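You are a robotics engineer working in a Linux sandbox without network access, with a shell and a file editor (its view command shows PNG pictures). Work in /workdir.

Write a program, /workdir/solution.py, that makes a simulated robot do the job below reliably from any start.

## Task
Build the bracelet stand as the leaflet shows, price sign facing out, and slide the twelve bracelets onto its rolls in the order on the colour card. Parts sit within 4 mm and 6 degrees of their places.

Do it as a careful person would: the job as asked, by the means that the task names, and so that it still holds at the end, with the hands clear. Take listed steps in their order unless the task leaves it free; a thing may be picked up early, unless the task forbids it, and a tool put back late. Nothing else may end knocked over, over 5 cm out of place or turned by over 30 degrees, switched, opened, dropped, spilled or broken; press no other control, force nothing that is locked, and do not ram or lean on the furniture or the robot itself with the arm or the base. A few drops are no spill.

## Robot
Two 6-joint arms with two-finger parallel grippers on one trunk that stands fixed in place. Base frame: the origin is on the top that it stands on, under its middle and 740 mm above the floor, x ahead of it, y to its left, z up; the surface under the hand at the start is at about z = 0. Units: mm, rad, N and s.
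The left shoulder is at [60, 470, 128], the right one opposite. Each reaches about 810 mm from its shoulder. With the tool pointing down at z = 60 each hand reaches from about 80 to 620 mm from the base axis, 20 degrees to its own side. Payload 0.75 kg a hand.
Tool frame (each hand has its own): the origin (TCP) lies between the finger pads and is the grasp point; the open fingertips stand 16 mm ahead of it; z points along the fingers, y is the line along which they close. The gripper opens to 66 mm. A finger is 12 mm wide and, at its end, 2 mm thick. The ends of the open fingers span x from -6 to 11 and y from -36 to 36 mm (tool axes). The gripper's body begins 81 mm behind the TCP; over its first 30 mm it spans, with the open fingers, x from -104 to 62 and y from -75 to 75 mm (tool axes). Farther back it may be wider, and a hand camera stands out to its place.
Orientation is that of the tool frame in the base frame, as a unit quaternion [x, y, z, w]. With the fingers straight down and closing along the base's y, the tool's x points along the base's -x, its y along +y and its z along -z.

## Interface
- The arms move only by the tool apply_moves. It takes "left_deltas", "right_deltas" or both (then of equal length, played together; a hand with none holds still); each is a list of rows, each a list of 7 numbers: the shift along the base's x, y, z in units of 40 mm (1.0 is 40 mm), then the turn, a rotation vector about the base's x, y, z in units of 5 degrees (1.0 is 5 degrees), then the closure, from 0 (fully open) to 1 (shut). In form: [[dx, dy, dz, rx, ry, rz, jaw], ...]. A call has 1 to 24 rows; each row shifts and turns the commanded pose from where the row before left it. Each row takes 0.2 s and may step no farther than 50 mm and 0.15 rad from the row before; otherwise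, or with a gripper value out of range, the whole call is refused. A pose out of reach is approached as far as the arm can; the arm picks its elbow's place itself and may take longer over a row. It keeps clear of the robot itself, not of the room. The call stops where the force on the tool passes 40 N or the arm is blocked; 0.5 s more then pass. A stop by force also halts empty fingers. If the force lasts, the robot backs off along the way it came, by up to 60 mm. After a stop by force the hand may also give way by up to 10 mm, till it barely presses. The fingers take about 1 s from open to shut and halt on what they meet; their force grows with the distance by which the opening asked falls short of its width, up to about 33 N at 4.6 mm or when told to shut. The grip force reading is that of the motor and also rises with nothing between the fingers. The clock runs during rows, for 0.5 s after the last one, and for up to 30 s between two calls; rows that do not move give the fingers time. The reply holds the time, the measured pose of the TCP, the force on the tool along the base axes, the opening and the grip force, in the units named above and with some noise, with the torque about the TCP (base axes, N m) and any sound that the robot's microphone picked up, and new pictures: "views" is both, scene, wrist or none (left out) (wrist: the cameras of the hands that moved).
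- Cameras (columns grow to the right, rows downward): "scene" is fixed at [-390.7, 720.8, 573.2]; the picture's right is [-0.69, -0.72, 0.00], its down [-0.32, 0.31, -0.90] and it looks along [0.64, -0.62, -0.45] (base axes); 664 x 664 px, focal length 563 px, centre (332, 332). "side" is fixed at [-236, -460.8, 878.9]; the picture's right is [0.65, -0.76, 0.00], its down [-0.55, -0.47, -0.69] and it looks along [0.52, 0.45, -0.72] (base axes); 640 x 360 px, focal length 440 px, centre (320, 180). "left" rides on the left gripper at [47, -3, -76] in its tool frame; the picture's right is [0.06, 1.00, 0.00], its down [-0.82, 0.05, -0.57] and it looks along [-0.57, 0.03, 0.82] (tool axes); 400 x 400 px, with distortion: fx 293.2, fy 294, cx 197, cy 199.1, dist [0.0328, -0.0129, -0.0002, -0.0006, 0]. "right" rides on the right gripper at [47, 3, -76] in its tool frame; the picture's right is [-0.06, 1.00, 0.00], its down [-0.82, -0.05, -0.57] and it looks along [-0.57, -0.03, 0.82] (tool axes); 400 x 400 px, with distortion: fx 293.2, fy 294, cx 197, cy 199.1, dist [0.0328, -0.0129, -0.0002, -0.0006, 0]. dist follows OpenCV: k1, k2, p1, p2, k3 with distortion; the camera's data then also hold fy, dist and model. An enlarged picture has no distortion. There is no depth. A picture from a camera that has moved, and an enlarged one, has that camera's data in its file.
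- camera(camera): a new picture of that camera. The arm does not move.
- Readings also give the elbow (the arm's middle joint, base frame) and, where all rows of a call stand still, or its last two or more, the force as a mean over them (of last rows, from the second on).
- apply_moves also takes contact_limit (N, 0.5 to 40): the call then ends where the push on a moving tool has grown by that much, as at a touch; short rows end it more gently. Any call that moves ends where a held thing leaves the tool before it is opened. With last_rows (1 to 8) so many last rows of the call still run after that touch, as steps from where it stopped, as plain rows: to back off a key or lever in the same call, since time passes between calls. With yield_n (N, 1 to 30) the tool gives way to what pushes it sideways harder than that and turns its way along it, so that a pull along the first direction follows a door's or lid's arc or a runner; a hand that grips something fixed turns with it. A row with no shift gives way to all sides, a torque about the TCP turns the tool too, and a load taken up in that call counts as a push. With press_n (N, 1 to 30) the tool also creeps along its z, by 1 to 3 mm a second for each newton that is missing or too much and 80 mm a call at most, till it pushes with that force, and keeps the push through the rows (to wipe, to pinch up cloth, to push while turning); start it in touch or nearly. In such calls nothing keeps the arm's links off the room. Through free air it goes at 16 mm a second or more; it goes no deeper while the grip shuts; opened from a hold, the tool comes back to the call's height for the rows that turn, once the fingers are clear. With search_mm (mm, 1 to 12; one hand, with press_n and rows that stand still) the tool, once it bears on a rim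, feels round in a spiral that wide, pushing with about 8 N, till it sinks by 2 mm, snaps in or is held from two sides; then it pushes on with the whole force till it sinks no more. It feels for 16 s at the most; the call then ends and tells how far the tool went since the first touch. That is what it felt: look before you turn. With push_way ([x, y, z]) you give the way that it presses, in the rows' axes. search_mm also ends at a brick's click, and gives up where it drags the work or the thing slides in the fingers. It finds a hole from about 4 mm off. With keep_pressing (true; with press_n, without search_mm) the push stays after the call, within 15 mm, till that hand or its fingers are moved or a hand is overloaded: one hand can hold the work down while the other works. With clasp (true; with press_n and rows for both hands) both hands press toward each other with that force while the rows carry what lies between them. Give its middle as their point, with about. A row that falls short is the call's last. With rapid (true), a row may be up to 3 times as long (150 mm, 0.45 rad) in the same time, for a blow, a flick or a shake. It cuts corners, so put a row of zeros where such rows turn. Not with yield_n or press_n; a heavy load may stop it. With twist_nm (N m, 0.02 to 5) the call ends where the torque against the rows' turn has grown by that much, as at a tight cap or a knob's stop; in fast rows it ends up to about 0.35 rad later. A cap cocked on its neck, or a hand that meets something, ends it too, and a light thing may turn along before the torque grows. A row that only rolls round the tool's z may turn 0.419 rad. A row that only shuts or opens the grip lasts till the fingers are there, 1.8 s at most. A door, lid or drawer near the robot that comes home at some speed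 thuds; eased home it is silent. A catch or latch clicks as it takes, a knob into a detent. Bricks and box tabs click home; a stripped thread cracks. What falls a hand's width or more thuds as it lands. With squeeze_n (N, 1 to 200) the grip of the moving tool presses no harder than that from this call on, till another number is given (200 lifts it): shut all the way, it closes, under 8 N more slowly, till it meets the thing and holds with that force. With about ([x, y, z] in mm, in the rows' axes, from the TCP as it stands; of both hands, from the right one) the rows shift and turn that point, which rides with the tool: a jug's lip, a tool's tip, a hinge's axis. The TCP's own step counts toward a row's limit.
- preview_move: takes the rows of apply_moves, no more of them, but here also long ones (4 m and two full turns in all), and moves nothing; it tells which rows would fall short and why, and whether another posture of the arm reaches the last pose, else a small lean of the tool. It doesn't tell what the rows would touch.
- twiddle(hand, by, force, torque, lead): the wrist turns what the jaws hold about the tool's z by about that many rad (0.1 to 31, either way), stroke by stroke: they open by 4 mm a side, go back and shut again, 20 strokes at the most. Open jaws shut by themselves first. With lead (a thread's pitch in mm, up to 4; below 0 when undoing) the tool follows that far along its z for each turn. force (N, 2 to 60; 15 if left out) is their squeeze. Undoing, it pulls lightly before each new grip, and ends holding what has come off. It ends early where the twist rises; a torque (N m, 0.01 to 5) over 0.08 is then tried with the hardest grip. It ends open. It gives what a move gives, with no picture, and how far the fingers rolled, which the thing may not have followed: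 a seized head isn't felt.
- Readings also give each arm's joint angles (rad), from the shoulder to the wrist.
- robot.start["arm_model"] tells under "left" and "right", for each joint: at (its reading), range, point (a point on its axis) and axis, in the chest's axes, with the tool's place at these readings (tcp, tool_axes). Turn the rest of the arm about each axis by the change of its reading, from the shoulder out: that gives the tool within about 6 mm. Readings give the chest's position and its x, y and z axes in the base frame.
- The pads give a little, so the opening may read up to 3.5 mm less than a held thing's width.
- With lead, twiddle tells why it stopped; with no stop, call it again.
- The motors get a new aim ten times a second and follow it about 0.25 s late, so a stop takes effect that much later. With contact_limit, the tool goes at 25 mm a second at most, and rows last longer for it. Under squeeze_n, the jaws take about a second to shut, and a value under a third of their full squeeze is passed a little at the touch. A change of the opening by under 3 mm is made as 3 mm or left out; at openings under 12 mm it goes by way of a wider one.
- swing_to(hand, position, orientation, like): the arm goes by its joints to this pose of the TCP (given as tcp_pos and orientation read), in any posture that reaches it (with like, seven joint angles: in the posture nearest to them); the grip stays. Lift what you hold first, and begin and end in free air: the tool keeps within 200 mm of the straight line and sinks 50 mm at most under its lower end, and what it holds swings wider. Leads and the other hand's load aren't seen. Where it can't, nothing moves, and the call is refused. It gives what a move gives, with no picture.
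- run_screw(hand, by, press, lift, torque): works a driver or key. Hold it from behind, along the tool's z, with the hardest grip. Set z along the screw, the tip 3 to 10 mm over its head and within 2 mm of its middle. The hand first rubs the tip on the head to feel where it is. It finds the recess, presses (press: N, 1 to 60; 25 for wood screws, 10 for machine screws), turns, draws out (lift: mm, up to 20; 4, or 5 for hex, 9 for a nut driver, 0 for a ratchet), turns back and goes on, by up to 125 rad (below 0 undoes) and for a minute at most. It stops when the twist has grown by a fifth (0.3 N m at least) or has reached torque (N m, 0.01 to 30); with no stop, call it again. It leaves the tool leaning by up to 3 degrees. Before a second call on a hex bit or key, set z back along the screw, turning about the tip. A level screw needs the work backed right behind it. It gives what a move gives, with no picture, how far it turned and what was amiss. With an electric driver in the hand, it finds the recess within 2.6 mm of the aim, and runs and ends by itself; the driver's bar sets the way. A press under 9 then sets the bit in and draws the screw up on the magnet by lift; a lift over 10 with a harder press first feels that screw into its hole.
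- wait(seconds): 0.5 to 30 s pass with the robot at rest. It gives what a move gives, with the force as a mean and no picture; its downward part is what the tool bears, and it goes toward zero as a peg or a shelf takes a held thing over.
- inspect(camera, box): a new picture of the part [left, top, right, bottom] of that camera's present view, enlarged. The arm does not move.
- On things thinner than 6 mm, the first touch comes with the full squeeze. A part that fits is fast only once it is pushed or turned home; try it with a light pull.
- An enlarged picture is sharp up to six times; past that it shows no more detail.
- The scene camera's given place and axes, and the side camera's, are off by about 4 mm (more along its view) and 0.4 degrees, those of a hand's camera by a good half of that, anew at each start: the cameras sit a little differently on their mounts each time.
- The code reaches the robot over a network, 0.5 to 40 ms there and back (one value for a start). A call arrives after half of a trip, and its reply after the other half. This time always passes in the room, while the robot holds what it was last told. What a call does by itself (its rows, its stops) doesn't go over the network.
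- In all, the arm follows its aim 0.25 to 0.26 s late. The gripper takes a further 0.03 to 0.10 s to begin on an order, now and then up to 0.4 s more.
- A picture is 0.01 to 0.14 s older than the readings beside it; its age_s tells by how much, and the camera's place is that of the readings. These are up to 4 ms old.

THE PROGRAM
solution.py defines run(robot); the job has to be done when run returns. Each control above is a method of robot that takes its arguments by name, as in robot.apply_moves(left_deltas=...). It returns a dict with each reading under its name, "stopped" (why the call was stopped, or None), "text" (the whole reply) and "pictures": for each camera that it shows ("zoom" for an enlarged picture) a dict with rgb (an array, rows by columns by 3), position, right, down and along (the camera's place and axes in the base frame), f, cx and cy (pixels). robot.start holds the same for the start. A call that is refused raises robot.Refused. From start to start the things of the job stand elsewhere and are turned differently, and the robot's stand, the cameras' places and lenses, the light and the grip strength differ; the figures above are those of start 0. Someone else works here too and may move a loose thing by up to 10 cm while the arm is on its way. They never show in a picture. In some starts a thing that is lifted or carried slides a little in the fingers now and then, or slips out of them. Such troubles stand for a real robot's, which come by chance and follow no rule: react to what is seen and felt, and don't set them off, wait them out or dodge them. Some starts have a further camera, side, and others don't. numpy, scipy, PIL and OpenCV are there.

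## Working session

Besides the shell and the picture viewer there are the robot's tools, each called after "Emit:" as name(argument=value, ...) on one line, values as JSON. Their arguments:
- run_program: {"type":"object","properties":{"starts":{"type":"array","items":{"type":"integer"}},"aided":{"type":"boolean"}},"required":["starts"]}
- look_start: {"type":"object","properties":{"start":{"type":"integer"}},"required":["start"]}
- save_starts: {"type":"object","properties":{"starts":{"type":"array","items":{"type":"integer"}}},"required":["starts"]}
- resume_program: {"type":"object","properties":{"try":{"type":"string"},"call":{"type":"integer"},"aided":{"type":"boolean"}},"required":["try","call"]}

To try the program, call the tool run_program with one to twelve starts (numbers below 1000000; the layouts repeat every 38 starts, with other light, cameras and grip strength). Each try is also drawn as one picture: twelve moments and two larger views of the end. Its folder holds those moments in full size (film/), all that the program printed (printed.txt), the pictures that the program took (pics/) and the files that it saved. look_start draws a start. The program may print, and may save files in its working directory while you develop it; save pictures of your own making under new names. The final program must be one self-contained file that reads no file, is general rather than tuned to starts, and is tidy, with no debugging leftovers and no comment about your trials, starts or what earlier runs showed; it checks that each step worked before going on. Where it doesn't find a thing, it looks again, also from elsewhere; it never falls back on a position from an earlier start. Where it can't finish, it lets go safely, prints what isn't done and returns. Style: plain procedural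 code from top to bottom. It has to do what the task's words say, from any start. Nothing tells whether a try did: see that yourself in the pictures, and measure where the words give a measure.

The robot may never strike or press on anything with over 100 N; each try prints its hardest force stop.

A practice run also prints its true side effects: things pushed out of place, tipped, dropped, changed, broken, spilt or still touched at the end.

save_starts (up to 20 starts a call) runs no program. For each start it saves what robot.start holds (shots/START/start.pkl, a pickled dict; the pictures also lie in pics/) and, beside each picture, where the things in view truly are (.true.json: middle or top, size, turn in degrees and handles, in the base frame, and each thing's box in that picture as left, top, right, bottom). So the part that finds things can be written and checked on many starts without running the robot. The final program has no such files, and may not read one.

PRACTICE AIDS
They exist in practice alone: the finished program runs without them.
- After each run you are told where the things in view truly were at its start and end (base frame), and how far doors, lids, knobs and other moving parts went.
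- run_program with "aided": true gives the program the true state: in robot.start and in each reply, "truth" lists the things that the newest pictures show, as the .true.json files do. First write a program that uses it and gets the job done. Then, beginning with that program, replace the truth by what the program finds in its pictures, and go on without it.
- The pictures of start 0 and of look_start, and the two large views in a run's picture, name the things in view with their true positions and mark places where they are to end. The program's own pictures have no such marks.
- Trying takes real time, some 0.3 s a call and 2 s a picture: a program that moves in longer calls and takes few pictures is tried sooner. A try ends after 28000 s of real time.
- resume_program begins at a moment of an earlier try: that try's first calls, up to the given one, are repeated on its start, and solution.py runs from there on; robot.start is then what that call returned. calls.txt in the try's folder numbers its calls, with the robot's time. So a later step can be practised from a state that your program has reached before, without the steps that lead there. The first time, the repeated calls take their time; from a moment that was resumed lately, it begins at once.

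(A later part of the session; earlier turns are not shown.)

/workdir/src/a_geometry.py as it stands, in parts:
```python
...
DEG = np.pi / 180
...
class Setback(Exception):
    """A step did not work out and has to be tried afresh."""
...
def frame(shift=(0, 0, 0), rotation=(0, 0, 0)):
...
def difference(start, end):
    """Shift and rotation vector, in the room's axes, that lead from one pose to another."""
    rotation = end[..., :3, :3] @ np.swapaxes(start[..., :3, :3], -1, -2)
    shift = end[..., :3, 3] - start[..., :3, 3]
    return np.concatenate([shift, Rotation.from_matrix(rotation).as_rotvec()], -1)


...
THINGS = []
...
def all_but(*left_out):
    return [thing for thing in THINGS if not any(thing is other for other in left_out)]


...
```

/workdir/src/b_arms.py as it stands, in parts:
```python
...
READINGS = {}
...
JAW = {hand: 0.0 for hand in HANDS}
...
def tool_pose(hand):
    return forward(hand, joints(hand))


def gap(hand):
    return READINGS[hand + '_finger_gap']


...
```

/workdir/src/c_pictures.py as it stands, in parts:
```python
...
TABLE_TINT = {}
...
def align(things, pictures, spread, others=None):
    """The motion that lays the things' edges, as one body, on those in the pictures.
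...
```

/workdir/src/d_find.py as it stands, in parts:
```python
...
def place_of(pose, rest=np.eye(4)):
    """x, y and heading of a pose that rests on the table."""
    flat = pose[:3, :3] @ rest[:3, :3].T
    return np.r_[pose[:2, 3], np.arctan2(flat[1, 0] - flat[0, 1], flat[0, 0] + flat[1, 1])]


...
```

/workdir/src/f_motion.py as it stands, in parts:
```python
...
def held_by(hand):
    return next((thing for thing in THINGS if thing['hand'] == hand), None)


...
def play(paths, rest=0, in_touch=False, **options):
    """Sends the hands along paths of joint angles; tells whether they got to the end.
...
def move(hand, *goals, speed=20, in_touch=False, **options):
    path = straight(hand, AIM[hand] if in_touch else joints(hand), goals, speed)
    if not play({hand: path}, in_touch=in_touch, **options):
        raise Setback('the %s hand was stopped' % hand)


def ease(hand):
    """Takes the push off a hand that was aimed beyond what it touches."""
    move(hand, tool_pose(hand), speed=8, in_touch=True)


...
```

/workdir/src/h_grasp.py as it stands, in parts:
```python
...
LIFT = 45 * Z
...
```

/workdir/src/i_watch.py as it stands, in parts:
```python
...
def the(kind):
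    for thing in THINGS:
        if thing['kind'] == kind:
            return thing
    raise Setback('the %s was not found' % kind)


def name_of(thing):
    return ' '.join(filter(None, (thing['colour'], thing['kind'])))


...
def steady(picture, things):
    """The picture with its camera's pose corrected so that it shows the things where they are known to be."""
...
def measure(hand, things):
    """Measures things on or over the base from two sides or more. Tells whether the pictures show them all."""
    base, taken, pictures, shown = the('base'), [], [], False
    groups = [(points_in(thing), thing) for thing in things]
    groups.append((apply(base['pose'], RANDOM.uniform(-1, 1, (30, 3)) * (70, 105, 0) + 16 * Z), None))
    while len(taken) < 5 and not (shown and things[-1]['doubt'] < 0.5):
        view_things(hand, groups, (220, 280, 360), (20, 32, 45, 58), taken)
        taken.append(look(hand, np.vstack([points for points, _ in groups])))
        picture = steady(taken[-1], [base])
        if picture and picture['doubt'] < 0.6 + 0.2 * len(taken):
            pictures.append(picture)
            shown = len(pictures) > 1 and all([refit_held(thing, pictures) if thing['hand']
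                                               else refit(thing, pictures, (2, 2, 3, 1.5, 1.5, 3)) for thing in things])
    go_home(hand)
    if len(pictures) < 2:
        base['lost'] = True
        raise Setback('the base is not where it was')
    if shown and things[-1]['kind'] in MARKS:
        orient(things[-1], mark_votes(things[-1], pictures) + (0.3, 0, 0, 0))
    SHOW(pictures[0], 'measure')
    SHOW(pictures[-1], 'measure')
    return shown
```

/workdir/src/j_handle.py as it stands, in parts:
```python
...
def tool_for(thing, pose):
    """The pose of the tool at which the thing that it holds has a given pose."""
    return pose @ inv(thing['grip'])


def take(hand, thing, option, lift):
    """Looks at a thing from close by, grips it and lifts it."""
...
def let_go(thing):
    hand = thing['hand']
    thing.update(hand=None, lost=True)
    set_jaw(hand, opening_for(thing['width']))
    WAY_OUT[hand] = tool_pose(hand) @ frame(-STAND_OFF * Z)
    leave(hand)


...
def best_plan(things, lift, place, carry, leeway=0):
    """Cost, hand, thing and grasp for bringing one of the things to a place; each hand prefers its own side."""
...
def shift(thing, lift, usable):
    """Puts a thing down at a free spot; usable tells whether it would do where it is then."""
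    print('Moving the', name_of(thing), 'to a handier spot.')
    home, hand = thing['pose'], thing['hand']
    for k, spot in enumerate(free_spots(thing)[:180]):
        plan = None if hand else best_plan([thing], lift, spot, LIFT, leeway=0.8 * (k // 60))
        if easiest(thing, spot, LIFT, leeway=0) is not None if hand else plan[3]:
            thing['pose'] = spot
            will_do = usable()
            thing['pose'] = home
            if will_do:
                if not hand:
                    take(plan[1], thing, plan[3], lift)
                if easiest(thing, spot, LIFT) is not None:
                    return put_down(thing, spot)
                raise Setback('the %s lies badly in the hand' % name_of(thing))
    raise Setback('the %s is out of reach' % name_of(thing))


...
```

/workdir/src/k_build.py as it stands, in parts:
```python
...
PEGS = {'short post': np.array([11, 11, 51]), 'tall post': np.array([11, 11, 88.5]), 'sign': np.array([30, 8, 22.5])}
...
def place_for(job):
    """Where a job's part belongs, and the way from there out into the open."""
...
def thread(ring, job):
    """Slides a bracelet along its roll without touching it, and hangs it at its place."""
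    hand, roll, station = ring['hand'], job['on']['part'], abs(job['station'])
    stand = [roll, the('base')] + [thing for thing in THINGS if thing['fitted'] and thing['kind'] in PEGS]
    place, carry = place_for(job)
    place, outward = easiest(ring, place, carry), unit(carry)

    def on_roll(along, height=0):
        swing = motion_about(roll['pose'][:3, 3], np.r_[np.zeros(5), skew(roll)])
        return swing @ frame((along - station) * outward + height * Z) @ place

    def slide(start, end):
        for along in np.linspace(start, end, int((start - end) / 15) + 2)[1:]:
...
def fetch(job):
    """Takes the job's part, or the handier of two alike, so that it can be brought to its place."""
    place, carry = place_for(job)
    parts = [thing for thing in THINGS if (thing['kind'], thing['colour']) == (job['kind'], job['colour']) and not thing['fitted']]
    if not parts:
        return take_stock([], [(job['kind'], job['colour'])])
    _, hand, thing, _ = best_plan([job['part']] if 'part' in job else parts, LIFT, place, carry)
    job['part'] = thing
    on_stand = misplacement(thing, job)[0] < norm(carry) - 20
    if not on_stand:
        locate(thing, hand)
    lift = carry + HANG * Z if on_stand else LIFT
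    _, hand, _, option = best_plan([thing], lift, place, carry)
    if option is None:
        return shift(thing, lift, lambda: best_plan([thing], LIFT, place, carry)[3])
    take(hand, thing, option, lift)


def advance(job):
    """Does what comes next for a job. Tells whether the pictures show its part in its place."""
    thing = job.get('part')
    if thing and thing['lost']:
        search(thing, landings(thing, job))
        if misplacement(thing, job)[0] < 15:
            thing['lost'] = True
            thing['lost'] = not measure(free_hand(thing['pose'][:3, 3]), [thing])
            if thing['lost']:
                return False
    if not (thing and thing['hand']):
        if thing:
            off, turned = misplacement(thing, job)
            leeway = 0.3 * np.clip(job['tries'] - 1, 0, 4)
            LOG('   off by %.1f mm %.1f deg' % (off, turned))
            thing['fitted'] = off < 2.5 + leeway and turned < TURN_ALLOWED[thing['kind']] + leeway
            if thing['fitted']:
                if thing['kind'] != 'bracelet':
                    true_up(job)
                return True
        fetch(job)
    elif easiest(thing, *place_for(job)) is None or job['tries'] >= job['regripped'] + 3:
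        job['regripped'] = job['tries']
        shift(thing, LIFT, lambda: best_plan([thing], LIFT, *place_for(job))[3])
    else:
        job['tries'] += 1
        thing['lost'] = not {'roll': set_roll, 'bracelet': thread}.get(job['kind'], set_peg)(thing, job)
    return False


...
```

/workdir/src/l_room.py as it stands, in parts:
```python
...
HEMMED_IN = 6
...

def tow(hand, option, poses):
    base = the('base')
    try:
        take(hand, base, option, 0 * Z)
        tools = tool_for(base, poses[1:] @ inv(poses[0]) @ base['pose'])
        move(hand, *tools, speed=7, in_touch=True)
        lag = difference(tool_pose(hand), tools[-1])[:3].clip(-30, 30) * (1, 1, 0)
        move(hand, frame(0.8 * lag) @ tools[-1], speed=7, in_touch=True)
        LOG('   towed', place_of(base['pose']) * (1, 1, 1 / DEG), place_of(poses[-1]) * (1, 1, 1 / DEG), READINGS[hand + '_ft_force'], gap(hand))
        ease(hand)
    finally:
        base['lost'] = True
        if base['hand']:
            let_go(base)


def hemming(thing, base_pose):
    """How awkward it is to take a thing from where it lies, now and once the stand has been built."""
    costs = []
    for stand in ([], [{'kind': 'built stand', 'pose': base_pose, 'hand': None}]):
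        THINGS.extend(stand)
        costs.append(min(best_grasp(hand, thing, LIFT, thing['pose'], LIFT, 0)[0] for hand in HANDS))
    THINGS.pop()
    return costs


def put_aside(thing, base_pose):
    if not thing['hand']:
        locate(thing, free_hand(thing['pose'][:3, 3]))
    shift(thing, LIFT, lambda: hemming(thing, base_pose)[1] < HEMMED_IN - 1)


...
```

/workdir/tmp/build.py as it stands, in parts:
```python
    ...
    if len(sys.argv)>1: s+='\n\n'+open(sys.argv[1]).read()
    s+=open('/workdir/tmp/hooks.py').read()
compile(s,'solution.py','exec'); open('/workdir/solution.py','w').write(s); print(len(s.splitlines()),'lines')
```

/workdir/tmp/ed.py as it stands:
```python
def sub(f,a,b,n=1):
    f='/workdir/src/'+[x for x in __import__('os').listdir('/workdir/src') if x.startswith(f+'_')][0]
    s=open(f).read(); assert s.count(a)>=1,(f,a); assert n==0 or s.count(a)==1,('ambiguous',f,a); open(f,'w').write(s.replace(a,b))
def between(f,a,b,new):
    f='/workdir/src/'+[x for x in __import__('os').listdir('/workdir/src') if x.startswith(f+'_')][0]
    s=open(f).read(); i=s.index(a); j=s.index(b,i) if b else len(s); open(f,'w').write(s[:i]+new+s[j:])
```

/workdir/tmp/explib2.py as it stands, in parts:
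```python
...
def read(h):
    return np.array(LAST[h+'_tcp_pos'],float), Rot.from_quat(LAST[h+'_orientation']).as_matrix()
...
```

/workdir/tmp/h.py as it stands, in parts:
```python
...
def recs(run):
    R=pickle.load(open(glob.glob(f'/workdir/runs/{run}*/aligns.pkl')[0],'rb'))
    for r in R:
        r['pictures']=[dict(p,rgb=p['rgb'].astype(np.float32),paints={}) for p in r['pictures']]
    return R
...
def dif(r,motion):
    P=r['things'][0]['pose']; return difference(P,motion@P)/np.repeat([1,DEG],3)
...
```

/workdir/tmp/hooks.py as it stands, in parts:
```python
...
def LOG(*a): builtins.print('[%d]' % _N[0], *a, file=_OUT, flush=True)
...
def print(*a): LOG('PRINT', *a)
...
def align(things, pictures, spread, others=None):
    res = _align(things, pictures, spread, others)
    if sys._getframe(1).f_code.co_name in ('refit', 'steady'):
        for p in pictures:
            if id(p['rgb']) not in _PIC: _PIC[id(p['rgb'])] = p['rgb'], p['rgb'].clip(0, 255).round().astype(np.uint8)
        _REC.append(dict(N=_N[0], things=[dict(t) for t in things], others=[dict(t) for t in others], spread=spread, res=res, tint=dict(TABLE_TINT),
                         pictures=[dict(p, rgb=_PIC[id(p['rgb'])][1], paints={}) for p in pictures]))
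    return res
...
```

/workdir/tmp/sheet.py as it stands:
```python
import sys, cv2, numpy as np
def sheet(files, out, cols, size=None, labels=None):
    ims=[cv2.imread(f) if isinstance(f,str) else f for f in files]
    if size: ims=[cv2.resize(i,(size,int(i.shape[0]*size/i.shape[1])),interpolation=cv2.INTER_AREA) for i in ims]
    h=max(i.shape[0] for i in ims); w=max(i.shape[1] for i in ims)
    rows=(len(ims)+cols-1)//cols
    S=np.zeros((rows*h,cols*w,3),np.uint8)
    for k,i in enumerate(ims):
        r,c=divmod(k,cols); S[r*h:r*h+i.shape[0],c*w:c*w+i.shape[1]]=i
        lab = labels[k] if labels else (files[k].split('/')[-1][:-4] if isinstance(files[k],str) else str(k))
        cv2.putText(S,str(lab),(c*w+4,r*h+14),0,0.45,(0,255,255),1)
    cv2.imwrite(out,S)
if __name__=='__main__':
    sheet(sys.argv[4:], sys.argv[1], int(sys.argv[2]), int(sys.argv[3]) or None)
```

```bash
cd /workdir; for p in "76 615" "76 690" "76 727" "78 664" "84 449" "85 578" "85 690" "89 526" "90 614" "92 288"; do set -- $p; echo "# $p"; grep -B14 "^\[$2\]    off by" runs/034_start$1/out.txt | grep "hung\|refit\|off by" | tail -4 | cut -c1-120; done
```

```text
# 76 615
[605]    refit green bracelet [ 0.15  0.16 -0.03  0.06  0.02 -0.98] share 0.92 paint 0.77 doubt 0.20
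[606]    hung [-1.78 -0.2  -2.95]
[613]    refit green bracelet [ 0.18 -3.05 -0.11 -0.26 -0.1  -0.84] share 0.82 paint 0.77 doubt 0.13
[615]    off by 3.0 mm 0.5 deg
# 76 690
[681]    refit yellow bracelet [ 0.04 -0.19 -0.22  0.34  0.13  0.15] share 0.97 paint 0.75 doubt 0.23
[682]    hung [ 0.77 -0.1  -3.14]
[689]    refit yellow bracelet [ 0.62 -2.63 -0.38 -0.72 -0.26 -0.91] share 0.89 paint 0.83 doubt 0.20
[690]    off by 2.7 mm 1.0 deg
# 76 727
[716]    refit yellow bracelet [ 0.02 -0.13 -0.26  0.67  0.26 -0.06] share 0.93 paint 0.60 doubt 0.28
[717]    hung [ 0.41  0.32 -3.56]
[725]    refit yellow bracelet [ 0.91 -2.88 -0.53 -0.12 -0.04 -3.2 ] share 0.80 paint 0.77 doubt 0.19
[727]    off by 3.0 mm 2.6 deg
# 78 664
[655]    refit red bracelet [ 0.08  0.11 -0.3   0.05  0.08 -0.01] share 0.95 paint 0.75 doubt 0.23
[656]    hung [ 0.03 -0.06 -5.84]
[662]    refit red bracelet [-0.28 -4.44  1.61 -0.45 -0.71  1.93] share 0.89 paint 0.85 doubt 0.11
[664]    off by 5.3 mm 1.4 deg
# 84 449
[440]    refit green bracelet [-0.01  0.08  0.05  0.04  0.    0.02] share 0.97 paint 0.73 doubt 0.20
[441]    hung [ 0.06 -0.45 -3.99]
[448]    refit green bracelet [-2.39  1.    0.63 -0.6  -0.06  0.53] share 0.88 paint 0.77 doubt 0.21
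[449]    off by 2.7 mm 0.9 deg
# 85 578
[568]    hung [-0.65  1.06 -4.68]
[569]    hung [ 0.11 -0.78 -3.73]
[576]    refit teal bracelet [ 0.1  -3.13  0.9   0.16  0.   -0.51] share 0.86 paint 0.91 doubt 0.14
[578]    off by 3.2 mm 0.2 deg
# 85 690
[679]    refit orange bracelet [ 0.59  1.06 -1.12 -0.64 -0.01 -0.22] share 0.84 paint 0.51 doubt 0.24
[680]    hung [ 0.07 -0.2  -2.67]
[688]    refit orange bracelet [ 2.08 -1.13  0.39  0.91  0.01 -1.05] share 0.85 paint 0.57 doubt 0.19
[690]    off by 2.7 mm 1.2 deg
# 89 526
[515]    refit yellow bracelet [-0.09  0.06  0.02  0.06  0.    0.33] share 0.99 paint 0.64 doubt 0.18
[516]    hung [ 0.55 -0.47 -3.58]
[524]    refit yellow bracelet [ 0.9  -2.08 -0.13  1.03  0.04  1.31] share 0.88 paint 0.83 doubt 0.23
[526]    off by 2.5 mm 2.6 deg
# 90 614
[605]    refit teal bracelet [ 0.19 -0.23  0.91  1.03  0.03  0.33] share 0.97 paint 0.97 doubt 0.21
[606]    hung [ 0.65 -0.76 -2.67]
[613]    refit teal bracelet [ 0.31 -2.48  0.26 -0.04 -0.   -2.73] share 0.84 paint 0.90 doubt 0.20
[614]    off by 2.6 mm 2.2 deg
# 92 288
[279]    refit red bracelet [-0.07 -0.01  0.21  0.31 -0.   -0.06] share 1.00 paint 0.75 doubt 0.17
[280]    hung [ 1.01  0.45 -2.92]
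[287]    refit red bracelet [-1.98  3.01 -1.33 -0.08  0.   -1.72] share 0.66 paint 0.64 doubt 0.19
[288]    off by 3.7 mm 2.0 deg
```

```bash
cd /workdir; cat src/c_pictures.py
```

```text
# ---------------------------------------------------------------- pictures

def project(picture, points):
    """Pixel places and depths of points in the room."""
    local = (points - picture['pose'][:3, 3]) @ picture['pose'][:3, :3]
    depth = np.maximum(local[..., 2], 1e-3)
    return local[..., :2] / depth[..., None] * picture['f'] + picture['centre'], depth


def pixel_values(layer, pixels):
    """Values of a picture layer at the nearest pixels; the layers are blank along their border."""
    columns = np.clip(pixels[..., 0] + 0.5, 0, layer.shape[1] - 1).astype(int)
    rows = np.clip(pixels[..., 1] + 0.5, 0, layer.shape[0] - 1).astype(int)
    return layer[rows, columns]


def finger_points(opening, side, points=FINGER_OUTLINE):
    return (points + Y * opening / 2) * (1, side, 1)


def develop(hand, raw):
    """A hand camera's picture without distortion, with its pose and the pixels that no finger hides."""
    lens = np.array([[raw['f'], 0, raw['cx']], [0, raw.get('fy', raw['f']), raw['cy']], [0, 0, 1]])
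    plain = np.array([[raw['f'], 0, raw['cx']], [0, raw['f'], raw['cy']], [0, 0, 1]])
    maps = cv2.initUndistortRectifyMap(lens, np.array(raw.get('dist', np.zeros(5)), float), None, plain,
                                       raw['rgb'].shape[1::-1], cv2.CV_32FC1)
    picture = {'rgb': cv2.remap(raw['rgb'].astype(np.float32), *maps, cv2.INTER_CUBIC, borderMode=cv2.BORDER_REPLICATE),
               'f': raw['f'], 'centre': plain[:2, 2], 'hand': hand, 'joints': read_joints(hand), 'gap': gap(hand),
               'pose': tool_pose(hand) @ CAMERA_MOUNT[hand], 'balls': present_balls(other(hand)), 'paints': {}}
    return dict(picture, free=free_pixels(picture))


def free_pixels(picture):
    free = np.zeros(picture['rgb'].shape[:2], np.uint8)
    free[3:-3, 3:-3] = 1
    carriage = np.array([(-25.7, 300, -50), (30, 300, -50), (30, 30, -50)])
    for side in (-1, 1):
        outline = finger_points(picture['gap'], side, np.vstack([carriage, FINGER_OUTLINE]))
        corners = project(dict(picture, pose=CAMERA_MOUNT[picture['hand']]), outline)[0].round().astype(np.int32)
        cv2.fillPoly(free, [corners], 0)
        cv2.polylines(free, [corners], True, 0, int(picture['f'] / 35))
    return free > 0


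TABLE_TINT = {}
HUES = {'red': (0, 19, 0.5), 'orange': (-37, 17, 0.6), 'yellow': (-84, 20, 0.55),
        'green': (-135, 32, 0.33), 'teal': (168, 26, 0.33), 'purple': (66, 30, 0.45)}


def tints(rgb):
    """Redness, blueness and brightness on a log scale."""
    red, green, blue = np.moveaxis(np.log(rgb.clip(0) + 6), -1, 0)
    return np.stack([red - green, blue - green, green])


def measure_table_tint(hand, pictures):
    rgb = np.vstack([picture['rgb'][picture['free']][::5] for picture in pictures])
    wood = (rgb.max(1) < 248) & (rgb.min(1) > 40) & (rgb[:, 0] > 1.25 * rgb[:, 2]) & (rgb[:, 1] > 0.7 * rgb[:, 0])
    TABLE_TINT[hand] = np.r_[np.median(tints(rgb[wood]), 1)[:2], np.median(tints(rgb)[2])]


def paint(picture, name):
    """How much, from 0 to 1, each pixel looks like a paint. Colours are judged against the table's."""
    def above(value, level, softness):
        return np.clip(0.5 + (value - level) / softness, 0, 1)

    layers = picture['paints']
    if not layers:
        red, blue, light = tints(cv2.GaussianBlur(picture['rgb'], (0, 0), 0.7)) - np.float32(TABLE_TINT[picture['hand']])[:, None, None]
        hue, vivid, warm, ruddy = np.arctan2(blue, red) / DEG, np.hypot(red, blue), red - blue, 2 * red + blue
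        for colour, (middle, width, least) in HUES.items():
            layers[colour] = above(width, np.abs((hue - middle + 180) % 360 - 180), 8) * above(vivid, least, 0.2)
        layers['coloured'] = np.max(list(layers.values()), 0)
        plain = 1 - layers['coloured']
        layers['walnut'] = plain * above(ruddy, 0.24 + 0.15 * warm.clip(0), 0.1) * above(-0.1, light, 0.2)
        layers['oak'] = (plain - layers['walnut']) * above(warm, np.clip(0.15 - 0.35 * light, 0.08, 0.3), 0.15)
        neutral = plain * above(-0.13, warm, 0.1) * above(0.2, ruddy, 0.1)
        layers['velvet'] = neutral * above(-0.5, light, 0.25)
        layers['pale'] = neutral * above(light, -0.95, 0.3) * np.where(picture['rgb'][..., 1] > 250, 0.5, 1).astype(np.float32)
        layers['bare'] = 1 - layers['pale']
    return layers[name]


def paints_of(thing):
    return [name or thing['colour'] for _, _, _, name in PARTS[thing['kind']]]


def in_sight(picture, points, things):
    """Whether points show in a picture, or are hidden by fingers, the other arm or things."""
    eye = picture['pose'][:3, 3]
    pixels, depth = project(picture, points)
    seen = (depth > 30) & pixel_values(picture['free'], pixels)
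    centres, radii = picture['balls']
    rays = points - eye
    along = np.clip((centres - eye) @ rays.T / (rays ** 2).sum(1), 0, 1)
    miss = ((centres - eye) ** 2).sum(1)[:, None] + (along ** 2) * (rays ** 2).sum(1) - 2 * along * ((centres - eye) @ rays.T)
    seen &= (miss > (radii[:, None] + 2) ** 2).all(0)
    for thing in things:
        to_thing = thing['pose'][:3, 3] - eye
        near = seen & (norm(np.cross(unit(rays), to_thing), axis=1) < radius_of(thing['kind']))
        if near.any():
            seen[near] = ~in_the_way(thing, eye, points[near])
    return seen


BINS = np.arange(-40, 41)


def edge_profiles(picture, points, ways, centre, spread):
    """Edge strength across predicted edges, and how a small motion about centre shifts them (in bins)."""
    pixels, depth = project(picture, points)
    along = unit(project(picture, points + 0.1 * ways)[0] - pixels)
    across = along[:, ::-1] * (-1, 1)
    slope = np.c_[across, -(across * (pixels - picture['centre'])).sum(1) / picture['f']]
    slope = slope * (picture['f'] / depth)[:, None] @ picture['pose'][:3, :3].T
    jacobian = np.c_[slope, np.cross(points - centre, slope)]
    pitch = max(0.4, np.percentile(norm(jacobian * spread, axis=1), 80) / 14)
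    grid = (pixels[:, None] + pitch * BINS[:, None] * across[:, None]).astype(np.float32)
    strip = sum(cv2.remap(picture['rgb'], grid + np.float32(k * along[:, None]), None, cv2.INTER_LINEAR,
                          borderMode=cv2.BORDER_REPLICATE) for k in (-1.5, 0, 1.5)) / 3
    contrast = norm(gaussian_filter1d(strip, max(0.7, 0.8 / pitch), axis=1, order=1), axis=2) / min(pitch, 1)
    contrast /= np.sqrt(strip.mean(2).clip(20) / 128)
    return contrast * pixel_values(picture['free'], grid), jacobian / pitch, pitch, grid, across


def telling(jacobian, spread):
    """Weights for edge points: more for the few that alone hold the fit in some direction."""
    scaled = jacobian * spread
    leverage = ((scaled @ inv(scaled.T @ scaled + 100 * np.eye(6))) * scaled).sum(1)
    return leverage / leverage.sum()


def best_step(strength, jacobian, spread, taken):
    """The small motion that lays most edge points on strong edges, by a narrowing random search."""
    rows, weights = np.arange(len(strength)), telling(jacobian, spread)
    blurred = np.array([gaussian_filter1d(strength, blur, axis=1) for blur in (0.7, 1.4, 2.8, 5.6)])
    blurred[..., [0, -1]] = blurred.mean()
    mean, cover = np.zeros(6), np.diag(spread ** 2)
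    for _ in range(9):
        smooth = blurred[(np.log2(((jacobian @ cover) * jacobian).sum(1) + 1) / 2 - 0.8).clip(0, 3).astype(int), rows]
        steps = np.vstack([mean, mean + RANDOM.normal(size=(1500, 6)) @ np.linalg.cholesky(cover).T])
        bins = np.clip(steps @ jacobian.T + 40.5, 0, 80).astype(int)
        score = smooth[rows, bins] @ weights - 0.001 * (((steps + taken[0]) / taken[1]) ** 2).sum(1)
        best = steps[np.argsort(-score)[:40]]
        mean, cover = best[:8].mean(0), np.cov(best.T) + 0.1 * cover
    return mean


def polish(contrast, jacobian, pitch, step, taken):
    """Refines a motion by least squares on the nearest edges; also gives the share of points on an edge."""
    rows = np.arange(len(contrast))
    peaks = contrast * (contrast >= np.roll(contrast, 1, 1)) * (contrast > np.roll(contrast, -1, 1))
    peaks[:, [0, -1]] = 0
    for reach in (2.5, 1.5, 1.0, 1.0):
        expected = jacobian @ step
        pull = peaks / (peaks + 10) * np.exp(-0.5 * ((BINS - expected[:, None]) / np.maximum(reach / pitch, 1.5)[:, None]) ** 2)
        index = pull.argmax(1).clip(1, 79)
        before, at, after = (contrast[rows, index + k] for k in (-1, 0, 1))
        miss = BINS[index] + np.clip(0.5 * (before - after) / (before - 2 * at + after - 1e-6), -0.5, 0.5) - expected
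        weight = pull[rows, index] * np.minimum(pitch, 1) ** 2 / (1 + (miss * np.minimum(pitch, 1) / 0.7) ** 2)
        firmness = jacobian.T * weight @ jacobian + np.diag(taken[1] ** -2.)
        step = step + np.linalg.solve(firmness, jacobian.T @ (weight * miss) - (step + taken[0]) / taken[1] ** 2)
    close = np.abs(miss) < np.maximum(1.2 / pitch, 0.5 * norm(jacobian[:, :3], axis=1))
    return step, np.mean(close & (at > 3)), firmness


def align(things, pictures, spread, others=None):
    """The motion that lays the things' edges, as one body, on those in the pictures.

    spread: how far off they may be, as mm along and degrees about x, y and z.
    Gives the motion, the share of edge points that it explains and its doubt in mm.
    """
    spread = np.array(spread, float) * [1, 1, 1, DEG, DEG, DEG]
    centre, total, share, doubt = things[0]['pose'][:3, 3], np.zeros(6), 0, np.inf
    others = all_but(*things) if others is None else others
    for narrowing in (1, 0.3, 0.05):
        moved = [dict(thing, pose=motion_about(centre, total) @ thing['pose']) for thing in things]
        found = []
        for picture in pictures:
            eye = picture['pose'][:3, 3]
            for thing in moved:
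                spacing = max(4 * norm(thing['pose'][:3, 3] - eye) / picture['f'], radius_of(thing['kind']) / 40)
                points, ways = edge_points(thing, eye, spacing)
                seen = in_sight(picture, points, moved + others) & (np.abs((unit(points - eye) * ways).sum(1)) < 0.97)
                if seen.sum() > 4:
                    contrast, jacobian, pitch, grid, across = edge_profiles(
                        picture, points[seen], ways[seen], centre + total[:3], spread * narrowing)
                    strength = contrast / (contrast + 10) + paint_steps(picture, thing, points[seen], grid, across, pitch)
                    found.append((contrast, strength, jacobian, np.full(seen.sum(), pitch)))
        if sum(len(entry[0]) for entry in found) < 20:
            return np.eye(4), 0, np.inf
        contrast, strength, jacobian, pitch = (np.concatenate(column) for column in zip(*found))
        step = best_step(strength, jacobian, spread * narrowing, (total, spread)) if narrowing > 0.1 else np.zeros(6)
        step, share, firmness = polish(contrast, jacobian, pitch, step, (total, spread))
        total = np.r_[total[:3] + step[:3], difference(np.eye(4), frame(rotation=step[3:]) @ frame(rotation=total[3:]))[3:]]
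        doubt = np.sqrt(np.trace(inv(firmness)[:3, :3]))
    return motion_about(centre, total), share, doubt


def paint_steps(picture, thing, points, grid, across, pitch):
    """Along a thing's outline: how sharply its own paint gives way to another."""
    eye = picture['pose'][:3, 3]
    aside = np.c_[across, np.zeros(len(across))] @ picture['pose'][:3, :3].T
    before, after = (in_the_way(thing, eye, eye + 3 * (points + side * aside - eye), 0) for side in (-1, 1))
    own = pixel_values(np.max([paint(picture, name) for name in paints_of(thing)], 0), grid)
    width = max(0.7, 1.5 / pitch)
    rise = gaussian_filter1d(own, width, axis=1, order=1) * width * 2.5
    return rise * (after * 1.0 - before)[:, None] * pixel_values(picture['free'], grid)
```

```bash
cd /workdir/tmp; cat > t44.py <<'E'
from h import *
import h
rows=[]
for run in sys.argv[1:]:
    R=recs(run)
    for i,r in enumerate(R):
        t=r['things'][0]
        if t['kind']=='bracelet' and not t['hand'] and t['on'] is not None and len(r['pictures'])>1 and not (i+1<len(R) and R[i+1]['things'][0]['kind'] in('base',) ):
            TABLE_TINT.update(r['tint']); THINGS[:]=r['others']+r['things']
            base=the('base'); ax=base['pose'][:3,0]; lat=base['pose'][:3,1]
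            rolls=[x for x in THINGS if x['kind']=='roll' and x['fitted']]
            roll=min(rolls,key=lambda x:norm(x['pose'][:3,3]-t['pose'][:3,3]))
            stand=[roll,base]+[x for x in THINGS if x['fitted'] and x['kind'] in PEGS]
            old=dif(r,r['res'][0])[:3]
            pics=[steady(p,stand) for p in r['pictures']]; pics=[p for p in pics if p]
            if not pics: print('none'); continue
            m,share,doubt=align([t],pics,r['spread'],r['others']); new=dif(r,m)[:3]
            m2,share2,_=align([roll],r['pictures'],r['spread'],all_but(roll)); rel=old-difference(roll['pose'],m2@roll['pose'])[:3]
            rows.append((old@ax,old@lat,new@ax,new@lat,rel@ax,rel@lat,t['pose'][2,3]))
            if max(abs(old@ax),abs(new@ax))>2: print(run,r['N'],name_of(t),np.array(rows[-1]).round(1),'%.2f %.2f'%(r['res'][1],share))
    del R
rows=np.array(rows)
for sel in (rows[:,6]<150,rows[:,6]>150): print(sel.sum(),'rms',np.sqrt((rows[sel,:6]**2).mean(0)))
E
time python3 t44.py 034_start76 034_start78 034_start84 034_start85 034_start89 034_start90 034_start92
```

```text
034_start76 613 green bracelet [ -2.9   0.9  -1.7   0.6  -1.2   0.9 185.1] 0.82 0.86
034_start76 689 yellow bracelet [ -2.7   0.3  -2.2   0.8  -2.    0.4 184.8] 0.89 0.78
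034_start76 725 yellow bracelet [ -3.    0.2  -2.5   0.1  -2.3   0.2 184.8] 0.80 0.81
034_start76 762 yellow bracelet [ -1.4   0.4  -2.1   0.6  -1.   -1.  184.6] 0.85 0.81
034_start78 418 purple bracelet [ -2.   -0.4  -3.2  -0.1  -1.6  -1.  109.3] 0.90 0.93
034_start78 537 green bracelet [ -1.7  -0.7  -2.2  -0.2  -2.1  -0.3 184.5] 0.93 0.93
034_start78 635 teal bracelet [ -2.    0.5  -1.6   0.1  -1.6   0.3 184.5] 0.90 0.91
034_start78 662 red bracelet [ -2.2   3.9  -0.3  -0.2  -1.5   3.1 184.5] 0.89 0.88
034_start85 576 teal bracelet [  3.1   0.1   1.8  -0.2   2.1   0.1 184.4] 0.86 0.82
034_start89 524 yellow bracelet [  2.1   0.9   0.1   0.3  -0.    0.6 184.7] 0.88 0.82
034_start90 331 green bracelet [ -2.   -0.   -1.2   0.1  -1.1  -0.2 109.5] 0.88 0.82
034_start90 613 teal bracelet [  2.5   0.3   1.9   0.2   1.8   0.1 184.7] 0.84 0.85
034_start92 287 red bracelet [ -3.   -2.   -1.2  -0.2  -2.4  -0.6 109.5] 0.66 0.88
43 rms [1.08 0.58 0.92 0.31 0.9  0.48]
52 rms [1.38 1.15 1.04 0.59 1.19 1.19]
real	1m8.129s
user	2m11.290s
sys	0m1.907s
```

```bash
cd /workdir/tmp; cat > p41.py <<'E'
from ed import *
sub('i', """    base, taken, pictures, shown = the('base'), [], [], False
""", """    base, taken, pictures, shown = the('base'), [], [], False
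    landmarks = [base] + (framework() if things[-1]['kind'] == 'bracelet' else [])
""")
sub('i', "steady(taken[-1], [base])", "steady(taken[-1], landmarks)")
sub('i', """def name_of(thing):""", '''def framework():
    """The posts and rolls that have been fitted."""
    return [thing for thing in THINGS if thing['fitted'] and thing['kind'] != 'bracelet']


def name_of(thing):''')
sub('k', """    stand = [roll, the('base')] + [thing for thing in THINGS if thing['fitted'] and thing['kind'] in PEGS]
""", """    stand = [roll, the('base')] + [thing for thing in framework() if thing['kind'] in PEGS]
""")
sub('j', '''"""Puts a thing down at a free spot; usable tells whether it would do where it is then."""''',
 '''"""Puts a thing down at a free spot; usable tells whether it would do there, given a leeway."""''')
sub('j', """        plan = None if hand else best_plan([thing], lift, spot, LIFT, leeway=0.8 * (k // 60))
""", """        leeway = 0.8 * (k // 60)
        plan = None if hand else best_plan([thing], lift, spot, LIFT, leeway)
""")
sub('j', "will_do = usable()", "will_do = usable(leeway - 1.5)")
sub('k', "lambda: best_plan([thing], LIFT, place, carry)[3])", "lambda leeway: best_plan([thing], LIFT, place, carry, leeway)[3])")
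sub('k', "lambda: best_plan([thing], LIFT, *place_for(job))[3])", "lambda leeway: best_plan([thing], LIFT, *place_for(job), leeway)[3])")
sub('l', "lambda: hemming(thing, base_pose)[1] < HEMMED_IN - 1)", "lambda leeway: hemming(thing, base_pose)[1] < HEMMED_IN + leeway)")
between('l', "def tow(hand, option, poses):", "def hemming(", '''def tow(hand, option, poses):
    """Draws the base along a path; the soft arm is aimed beyond its end by as much as it lags."""
    base, lead = the('base'), np.zeros(3)
    try:
        take(hand, base, option, 0 * Z)
        tools = tool_for(base, poses[1:] @ inv(poses[0]) @ base['pose'])
        move(hand, *tools, speed=7, in_touch=True)
        for _ in range(3):
            lead = (lead + 0.8 * difference(tool_pose(hand), tools[-1])[:3] * (1, 1, 0)).clip(-42, 42)
            move(hand, frame(lead) @ tools[-1], speed=7, in_touch=True)
        LOG('   towed', place_of(base['pose']) * (1, 1, 1 / DEG), place_of(poses[-1]) * (1, 1, 1 / DEG), READINGS[hand + '_ft_force'], gap(hand))
    finally:
        base['lost'] = True
        if base['hand']:
            ease(hand)
            let_go(base)


''')
s=open('hooks.py').read()
s=s.replace("""            if id(p['rgb']) not in _PIC: _PIC[id(p['rgb'])] = p['rgb'], p['rgb'].clip(0, 255).round().astype(np.uint8)
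""","""            key = p['rgb'][::40, ::40].tobytes()
            if key not in _PIC: _PIC[key] = p['rgb'].clip(0, 255).round().astype(np.uint8)
""").replace("rgb=_PIC[id(p['rgb'])][1]","rgb=_PIC[p['rgb'][::40, ::40].tobytes()]")
open('hooks.py','w').write(s)
E
python3 p41.py; cat build.py; cat e11.py; cat ../src/d_find.py; ls ../runs/034_start85/s*.pkl | sed 's/.*\///' | tr '\n' ' '; ls ../runs/034_start84/s*.pkl | sed 's/.*\///' | tr '\n' ' '
```

```text
"""build.py [final | test file]: assemble solution.py"""
import sys,glob,re
s=''.join(open(f).read() for f in sorted(glob.glob('/workdir/src/*.py')))
if len(sys.argv)>1 and sys.argv[1]=='final':
    s=''.join(l for l in s.splitlines(True) if not re.match(r'\s*(LOG|SHOW|dump)\(',l))
else:
    if len(sys.argv)>1: s+='\n\n'+open(sys.argv[1]).read()
    s+=open('/workdir/tmp/hooks.py').read()
compile(s,'solution.py','exec'); open('/workdir/solution.py','w').write(s); print(len(s.splitlines()),'lines')
VAR = {
 'E': [(0.7, 2.5, 3.5, 0), (0.7, 0.5, 4, 1), (0.7, -1.5, 4.5, -1), (0.7, -3, 5, 1.4), (0.6, -4, 5.5, -1.4), (0.45, -4, 6.5, 1.4), (0.3, -3, 7.5, -1.4), (0.15, -2, 9, 1), (0, 0, 12, 0)],
 'D': [(0.6, 2.5, 3.5, 0), (0.6, 0.5, 4, 1), (0.6, -1.5, 4.5, -1), (0.6, -3, 5, 1), (0.45, -3, 6, -1), (0.3, -3, 7, 1), (0.15, -2, 9, -1), (0, 0, 12, 0)],
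}
def attempt(thing, job, corner, name, noise):
    stages = VAR[name]; s0, i0 = stages[0][:2]
    hand, half, place = thing['hand'], PEGS[thing['kind']], easiest(thing, *place_for(job))
    leaning = tool_for(thing, cocked(place, half, corner, s0, 0, DEPTH))[None]
    if effort(hand, leaning, thing['width'], 25 * Z, all_but(thing), leeway=1)[0] == np.inf:
        LOG('RESULT', name, corner, 'infeasible'); return
    travel(hand, inverse(hand, tool_for(thing, cocked(place, half, corner, s0, i0, DEPTH + 22))))
    for n in range(3):
        before = thing['pose']
        if not measure(other(hand), [thing]): raise Setback('no show')
        change = difference(before, thing['pose'])
        if n == 0: LOG('RESULT   changed', change / np.repeat([1, DEG], 3))
        move(hand, tool_for(thing, cocked(place, half, corner, s0, i0, DEPTH + 11)), speed=6)
        if norm(change[3:]) < 8 * DEG: break
    WAY_OUT[hand] = frame(15 * Z) @ tool_pose(hand)
    true_place = place; place = place @ frame(noise[:3], (0, 0, noise[3] * DEG * 11 / half[0]))
    settle(hand, tool_for(thing, cocked(place, half, corner, s0, i0, DEPTH + 3)), -Z, 1.5)
    log = []
    for part in (stages[:len(stages) // 2], stages[len(stages) // 2:]):
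        goals = [cocked(place, half, corner, share, inward, DEPTH - dip) @ turn(Z, wiggle * 0.7 / half[0]) for share, inward, dip, wiggle in part]
        move(hand, *[tool_for(thing, goal) for goal in goals], speed=2.5, in_touch=True)
        d = difference(goals[-1], thing['pose'])[:3] @ place[:3, :3] * np.r_[corner, 1]; log.append(d.round(1))
    ok = thing['pose'][2, 3] - place[2, 3] < DEPTH - 3.5
    LOG('RESULT', name, corner, 'OK' if ok else 'FAIL', *log, 'noise', (noise * np.r_[corner, 1, 1]).round(1)); place = true_place
    if ok:
        WAY_OUT[hand] = tool_for(thing, frame(LIFT) @ place)
        for height, slack in ((6, 7),): lower(thing, frame(height * Z) @ place, slack)
    else: ease(hand)
    leave(hand)
def run(robot):
    jobs = begin(robot, '/workdir/runs/RUN/sCALL.pkl'); job = jobs[8]
    fetch(job)
    for rep in range(REPS):
        for corner in CORNERS:
            noise = RANDOM.choice([-1, 1], 4) * RANDOM.uniform(0.5, 1, 4) * (2, 2, 1.5, 1.5)
            for name in VAR:
                try: attempt(job['part'], job, corner, name, noise)
                except Setback as s:
                    LOG('RESULT setback', s); recover()
                    if not job['part']['hand']: return


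# ---------------------------------------------------------------- finding things

TABLE_LOW, TABLE_HIGH = np.array([-30, -640]), np.array([720, 640])
SPOTS = 70
# Places on the table beside a rack, which must not be pale.
BESIDE_RACK = np.array([(x, y, -7) for x in range(-90, 91, 20) for y in (-50, 50)])


def paint_spots(kind, colour):
    """Points scattered through a thing, by the paint that shows there."""
    sizes = np.array([np.dot(half, np.roll(half, 1)) for _, _, half, _ in PARTS[kind]]) ** 0.5
    spots = {}
    for (_, centre, half, name), count in zip(PARTS[kind], SPOTS * sizes / sizes.sum()):
        cloud = centre + RANDOM.uniform(-1, 1, (900, 3)) * (np.array(half) - 0.8)
        cloud = cloud[distance_to({'kind': kind, 'pose': np.eye(4)}, cloud) < -0.7][:int(count) + 1]
        spots[name or colour] = np.vstack([spots.get(name or colour, np.zeros((0, 3))), cloud])
    return dict(spots, bare=BESIDE_RACK) if kind == 'rack' else spots


def evidence(picture, name, known, slack=5):
    """For each pixel: 1 if it shows a paint that no known thing accounts for, -1 if another, 0 if unsure."""
    layer = cv2.blur(2 * cv2.dilate(paint(picture, name), np.ones((slack, slack), np.uint8)) - 1, (slack, slack))
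    covered, owned = np.zeros((2,) + layer.shape, np.uint8)
    for thing in known:
        for form, centre, half, _ in PARTS[thing['kind']]:
            pixels, depth = project(picture, apply(thing['pose'], corners_of(form, centre, half)))
            if (depth > 40).sum() > 3:
                hull = cv2.convexHull(pixels[depth > 40].astype(np.int32))
                mask = covered if name in COLOURS and name != thing['colour'] and thing['kind'] not in ('card', 'leaflet') else owned
                cv2.fillConvexPoly(mask, hull, 1)
                cv2.polylines(mask, [hull], True, 1, 2 * slack if mask is owned else 1)
    for pixel, depth, radius in zip(*project(picture, picture['balls'][0]), picture['balls'][1]):
        if depth > 40:
            cv2.circle(owned, tuple(int(v) for v in pixel), int((radius + 5) * picture['f'] / depth), 1, -1)
    return np.where(covered, layer.clip(0), layer).clip(max=name != 'bare') * (picture['free'] & (owned == 0))


def paint_scores(poses, spots, pictures, layers):
    """For each picture and pose, from -1 to 1, how well the spots fall on their paints."""
    points = {name: apply(poses, cloud).astype(np.float32) for name, cloud in spots.items()}
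    return np.array([sum(pixel_values(layer[name], project(picture, points[name])[0]).sum(-1) for name in spots)
                     for picture, layer in zip(pictures, layers)]) / SPOTS


def on_table(places, rest):
    """Poses from rows of x, y and heading."""
    return frame(places * (1, 1, 0), places * (0, 0, 1)) @ rest


def place_of(pose, rest=np.eye(4)):
    """x, y and heading of a pose that rests on the table."""
    flat = pose[:3, :3] @ rest[:3, :3].T
    return np.r_[pose[:2, 3], np.arctan2(flat[1, 0] - flat[0, 1], flat[0, 0] + flat[1, 1])]


def likely_places(kind, rest, spots, pictures, layers):
    """A few distinct places where a resting thing would cover its paints best."""
    size, main = radius_of(kind), max(spots, key=lambda name: len(spots[name]))
    seeds = [np.zeros((0, 2))]
    for picture, layer in zip(pictures, layers):
        pixels, eye = np.argwhere(layer[main] > 0.6)[:, ::-1], picture['pose'][:3, 3]
        rays = np.c_[(pixels - picture['centre']) / picture['f'], np.ones(len(pixels))] @ picture['pose'][:3, :3].T
        seeds.append((eye + rays * (rest[2, 3] - eye[2]) / np.minimum(rays[:, 2:], -0.01))[:, :2])
    seeds = np.vstack(seeds)
    seeds = np.unique((seeds[((seeds > TABLE_LOW) & (seeds < TABLE_HIGH)).all(1)] / 5).round(), axis=0) * 5
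    if len(seeds) < 5:
        return []

    def score(places):
        facing = np.where(np.sin(places[..., 2]) < -0.6, 0, 9) if kind == 'card' else 0
        return paint_scores(on_table(places, rest), spots, pictures, layers).sum(0) - facing

    count = int(np.clip(12 * len(seeds), 1000, 5000))
    places = np.c_[RANDOM.choice(seeds, count) + RANDOM.normal(0, size / 2.5, (count, 2)), RANDOM.uniform(-np.pi, np.pi, count)]
    scores = score(places)
    for keep, scatter in ((24, 0.2), (16, 0.12), (8, 0.08), (5, 0.05), (4, 0.03), (3, 0.015)):
        places = distinct(places[np.argsort(-scores)], size, keep)
        tries = places + RANDOM.normal(0, scatter, (36, len(places), 3)) * (size, size, 1.5)
        tries[0], tries[1] = places, places + (0, 0, np.pi)
        scores = score(tries)
        places, scores = tries[scores.argmax(0), np.arange(len(places))], scores.max(0)
    return [on_table(place, rest) for place, value in zip(places, scores) if value > max(0.3, 0.7 * scores.max())]


def distinct(places, size, count):
    kept = []
    while len(places) and len(kept) < count:
        kept.append(places[0])
        places = places[(norm(places[:, :2] - places[0, :2], axis=1) > size / 3) | (np.cos(places[:, 2] - places[0, 2]) < 0.85)]
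    return np.array(kept)


def find(kind, pictures, colour=None, known=None, spread=(4, 4, 3, 1, 1, 5), level=True):
    """The pose of a thing on the table that is not among the known ones, or None."""
    spots, known = paint_spots(kind, colour), THINGS if known is None else known
    layers = [{name: evidence(picture, name, known) for name in spots} for picture in pictures]
    best, best_score = None, 0
    for rest in RESTS.get(kind, []):
        for pose in likely_places(kind, rest, spots, pictures, layers):
            if any((twin['kind'], twin['colour']) == (kind, colour) and norm((twin['pose'] - pose)[:3, 3]) < 25 for twin in known):
                continue
            scores = paint_scores(pose, spots, pictures, layers)
            clearest = np.argmax(scores / np.sqrt([norm(picture['pose'][:3, 3] - pose[:3, 3]) for picture in pictures]))
            motion, share, _ = align([{'kind': kind, 'colour': colour, 'pose': pose}], [pictures[clearest]], spread, known)
            LOG('  find', kind, colour, pose[:3, 3].round(), round(place_of(pose, rest)[2] / DEG), 'sum %.2f max %.2f share %.2f' % (scores.sum(), scores.max(), share))
            if share > 0.55 and scores[clearest] > 0.3 and scores.sum() * share ** 2 > best_score:
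                best, best_score = motion @ pose, scores.sum() * share ** 2
                if level:
                    eye = pictures[clearest]['pose'][:3, 3]
                    best[:3, 3] += (best[:3, 3] - eye) * (rest[2, 3] - best[2, 3]) / (best[2, 3] - eye[2])
                    best = on_table(place_of(best, rest), rest)
    return best


def find_holder(pictures):
    """The pose of the holder with the posts in it, turned so that oak shows where the tall post ends."""
    pose = find('full holder', pictures)
    if pose is not None:
        ways = pose @ turn(Z, np.array([0, np.pi]))
        ends = apply(ways, IN_HOLDER['tall post'] + RANDOM.uniform((-4, -4, 25), (4, 4, 75), (30, 3)))
        votes = [sum((pixel_values(paint(picture, 'oak'), project(picture, end)[0]) - 0.6) @ in_sight(picture, end, [])
                     for picture in pictures) for end in ends]
        LOG('holder', np.round(votes))
        return ways[np.argmax(votes)]


def find_leaflet(pictures):
    """The leaflet's pose: where a long strip of the table is hidden by paper, with none before or beside it."""
    def grid(xs, ys):
        return np.stack(np.meshgrid(xs, ys, 0., indexing='ij'), -1)[:, :, 0]

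    cells, window = grid(np.arange(300, 800, 5), np.arange(-800, 800, 5)), grid(*[np.arange(-290, 291, 5)] * 2)
    votes = np.array([pixel_values(evidence(picture, 'pale', THINGS), project(picture, cells)[0]) for picture in pictures])
    paper, best = votes.sum(0) / (np.abs(votes).sum(0) + 1), (0.7, None)
    for heading in np.arange(-120, -59, 1.5) * DEG:
        x, y, _ = np.moveaxis(apply(turn(Z, -heading), window), -1, 0)
        strip = (np.abs(x) < 210) & (np.abs(y + 44) < 30)
        beside = (np.abs(x) < 260) & (np.abs(y + 64) < 50) & ~strip
        scores = cv2.filter2D(paper, -1, strip / strip.sum() - beside / beside.sum(), borderType=cv2.BORDER_CONSTANT)
        if scores.max() > best[0]:
            best = scores.max(), on_table(cells.reshape(-1, 3)[scores.argmax()] + heading * Z, RESTS['leaflet'][0])
    LOG('leaflet', best[0])
    if best[1] is not None:
        return align([{'kind': 'sheet', 'colour': None, 'pose': best[1]}], pictures, (10, 10, 1, 0.3, 0.3, 1.5))[0] @ best[1]
s122.pkl s167.pkl s203.pkl s236.pkl s269.pkl s301.pkl s330.pkl s368.pkl s405.pkl s450.pkl s483.pkl s515.pkl s546.pkl s60.pkl s627.pkl s654.pkl s722.pkl s761.pkl s84.pkl state.pkl s140.pkl s173.pkl s208.pkl s240.pkl s274.pkl s303.pkl s336.pkl s371.pkl s415.pkl s491.pkl s525.pkl s557.pkl s586.pkl s60.pkl s614.pkl s652.pkl s686.pkl s96.pkl state.pkl 
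```

```bash
cd /workdir/tmp; cat > e20.py <<'E'
_follow = follow; _DROPPED = set(); _RNG = None
def follow(hand, path):
    global _RNG
    if _RNG is None: _RNG = np.random.default_rng(int(abs(ROBOT.start['left_tcp_pos'][0] * 1000 + ROBOT.start['right_tcp_pos'][1] * 10)))
    thing = held_by(hand)
    if thing and id(thing) not in _DROPPED and len(path) > 5:
        _DROPPED.add(id(thing))
        if _RNG.random() < (0.2 if thing['kind'] == 'bracelet' else 0.55):
            cut = int(len(path) * _RNG.uniform(0, 0.8) ** 2 / 0.8) + 1
            _follow(hand, path[:cut])
            LOG('PRINT DROP', name_of(thing), thing['pose'][:3, 3].round())
            jaw = JAW[hand]; JAW[hand] = max(0, 1 - (gap(hand) + 10) / 66); play({hand: []}, rest=4); JAW[hand] = jaw; play({hand: []}, rest=4)
            raise Setback('the %s arm was stopped on its way' % hand)
    _follow(hand, path)
E
cd ..; python3 tmp/build.py tmp/e20.py
```

```text
2113 lines
```

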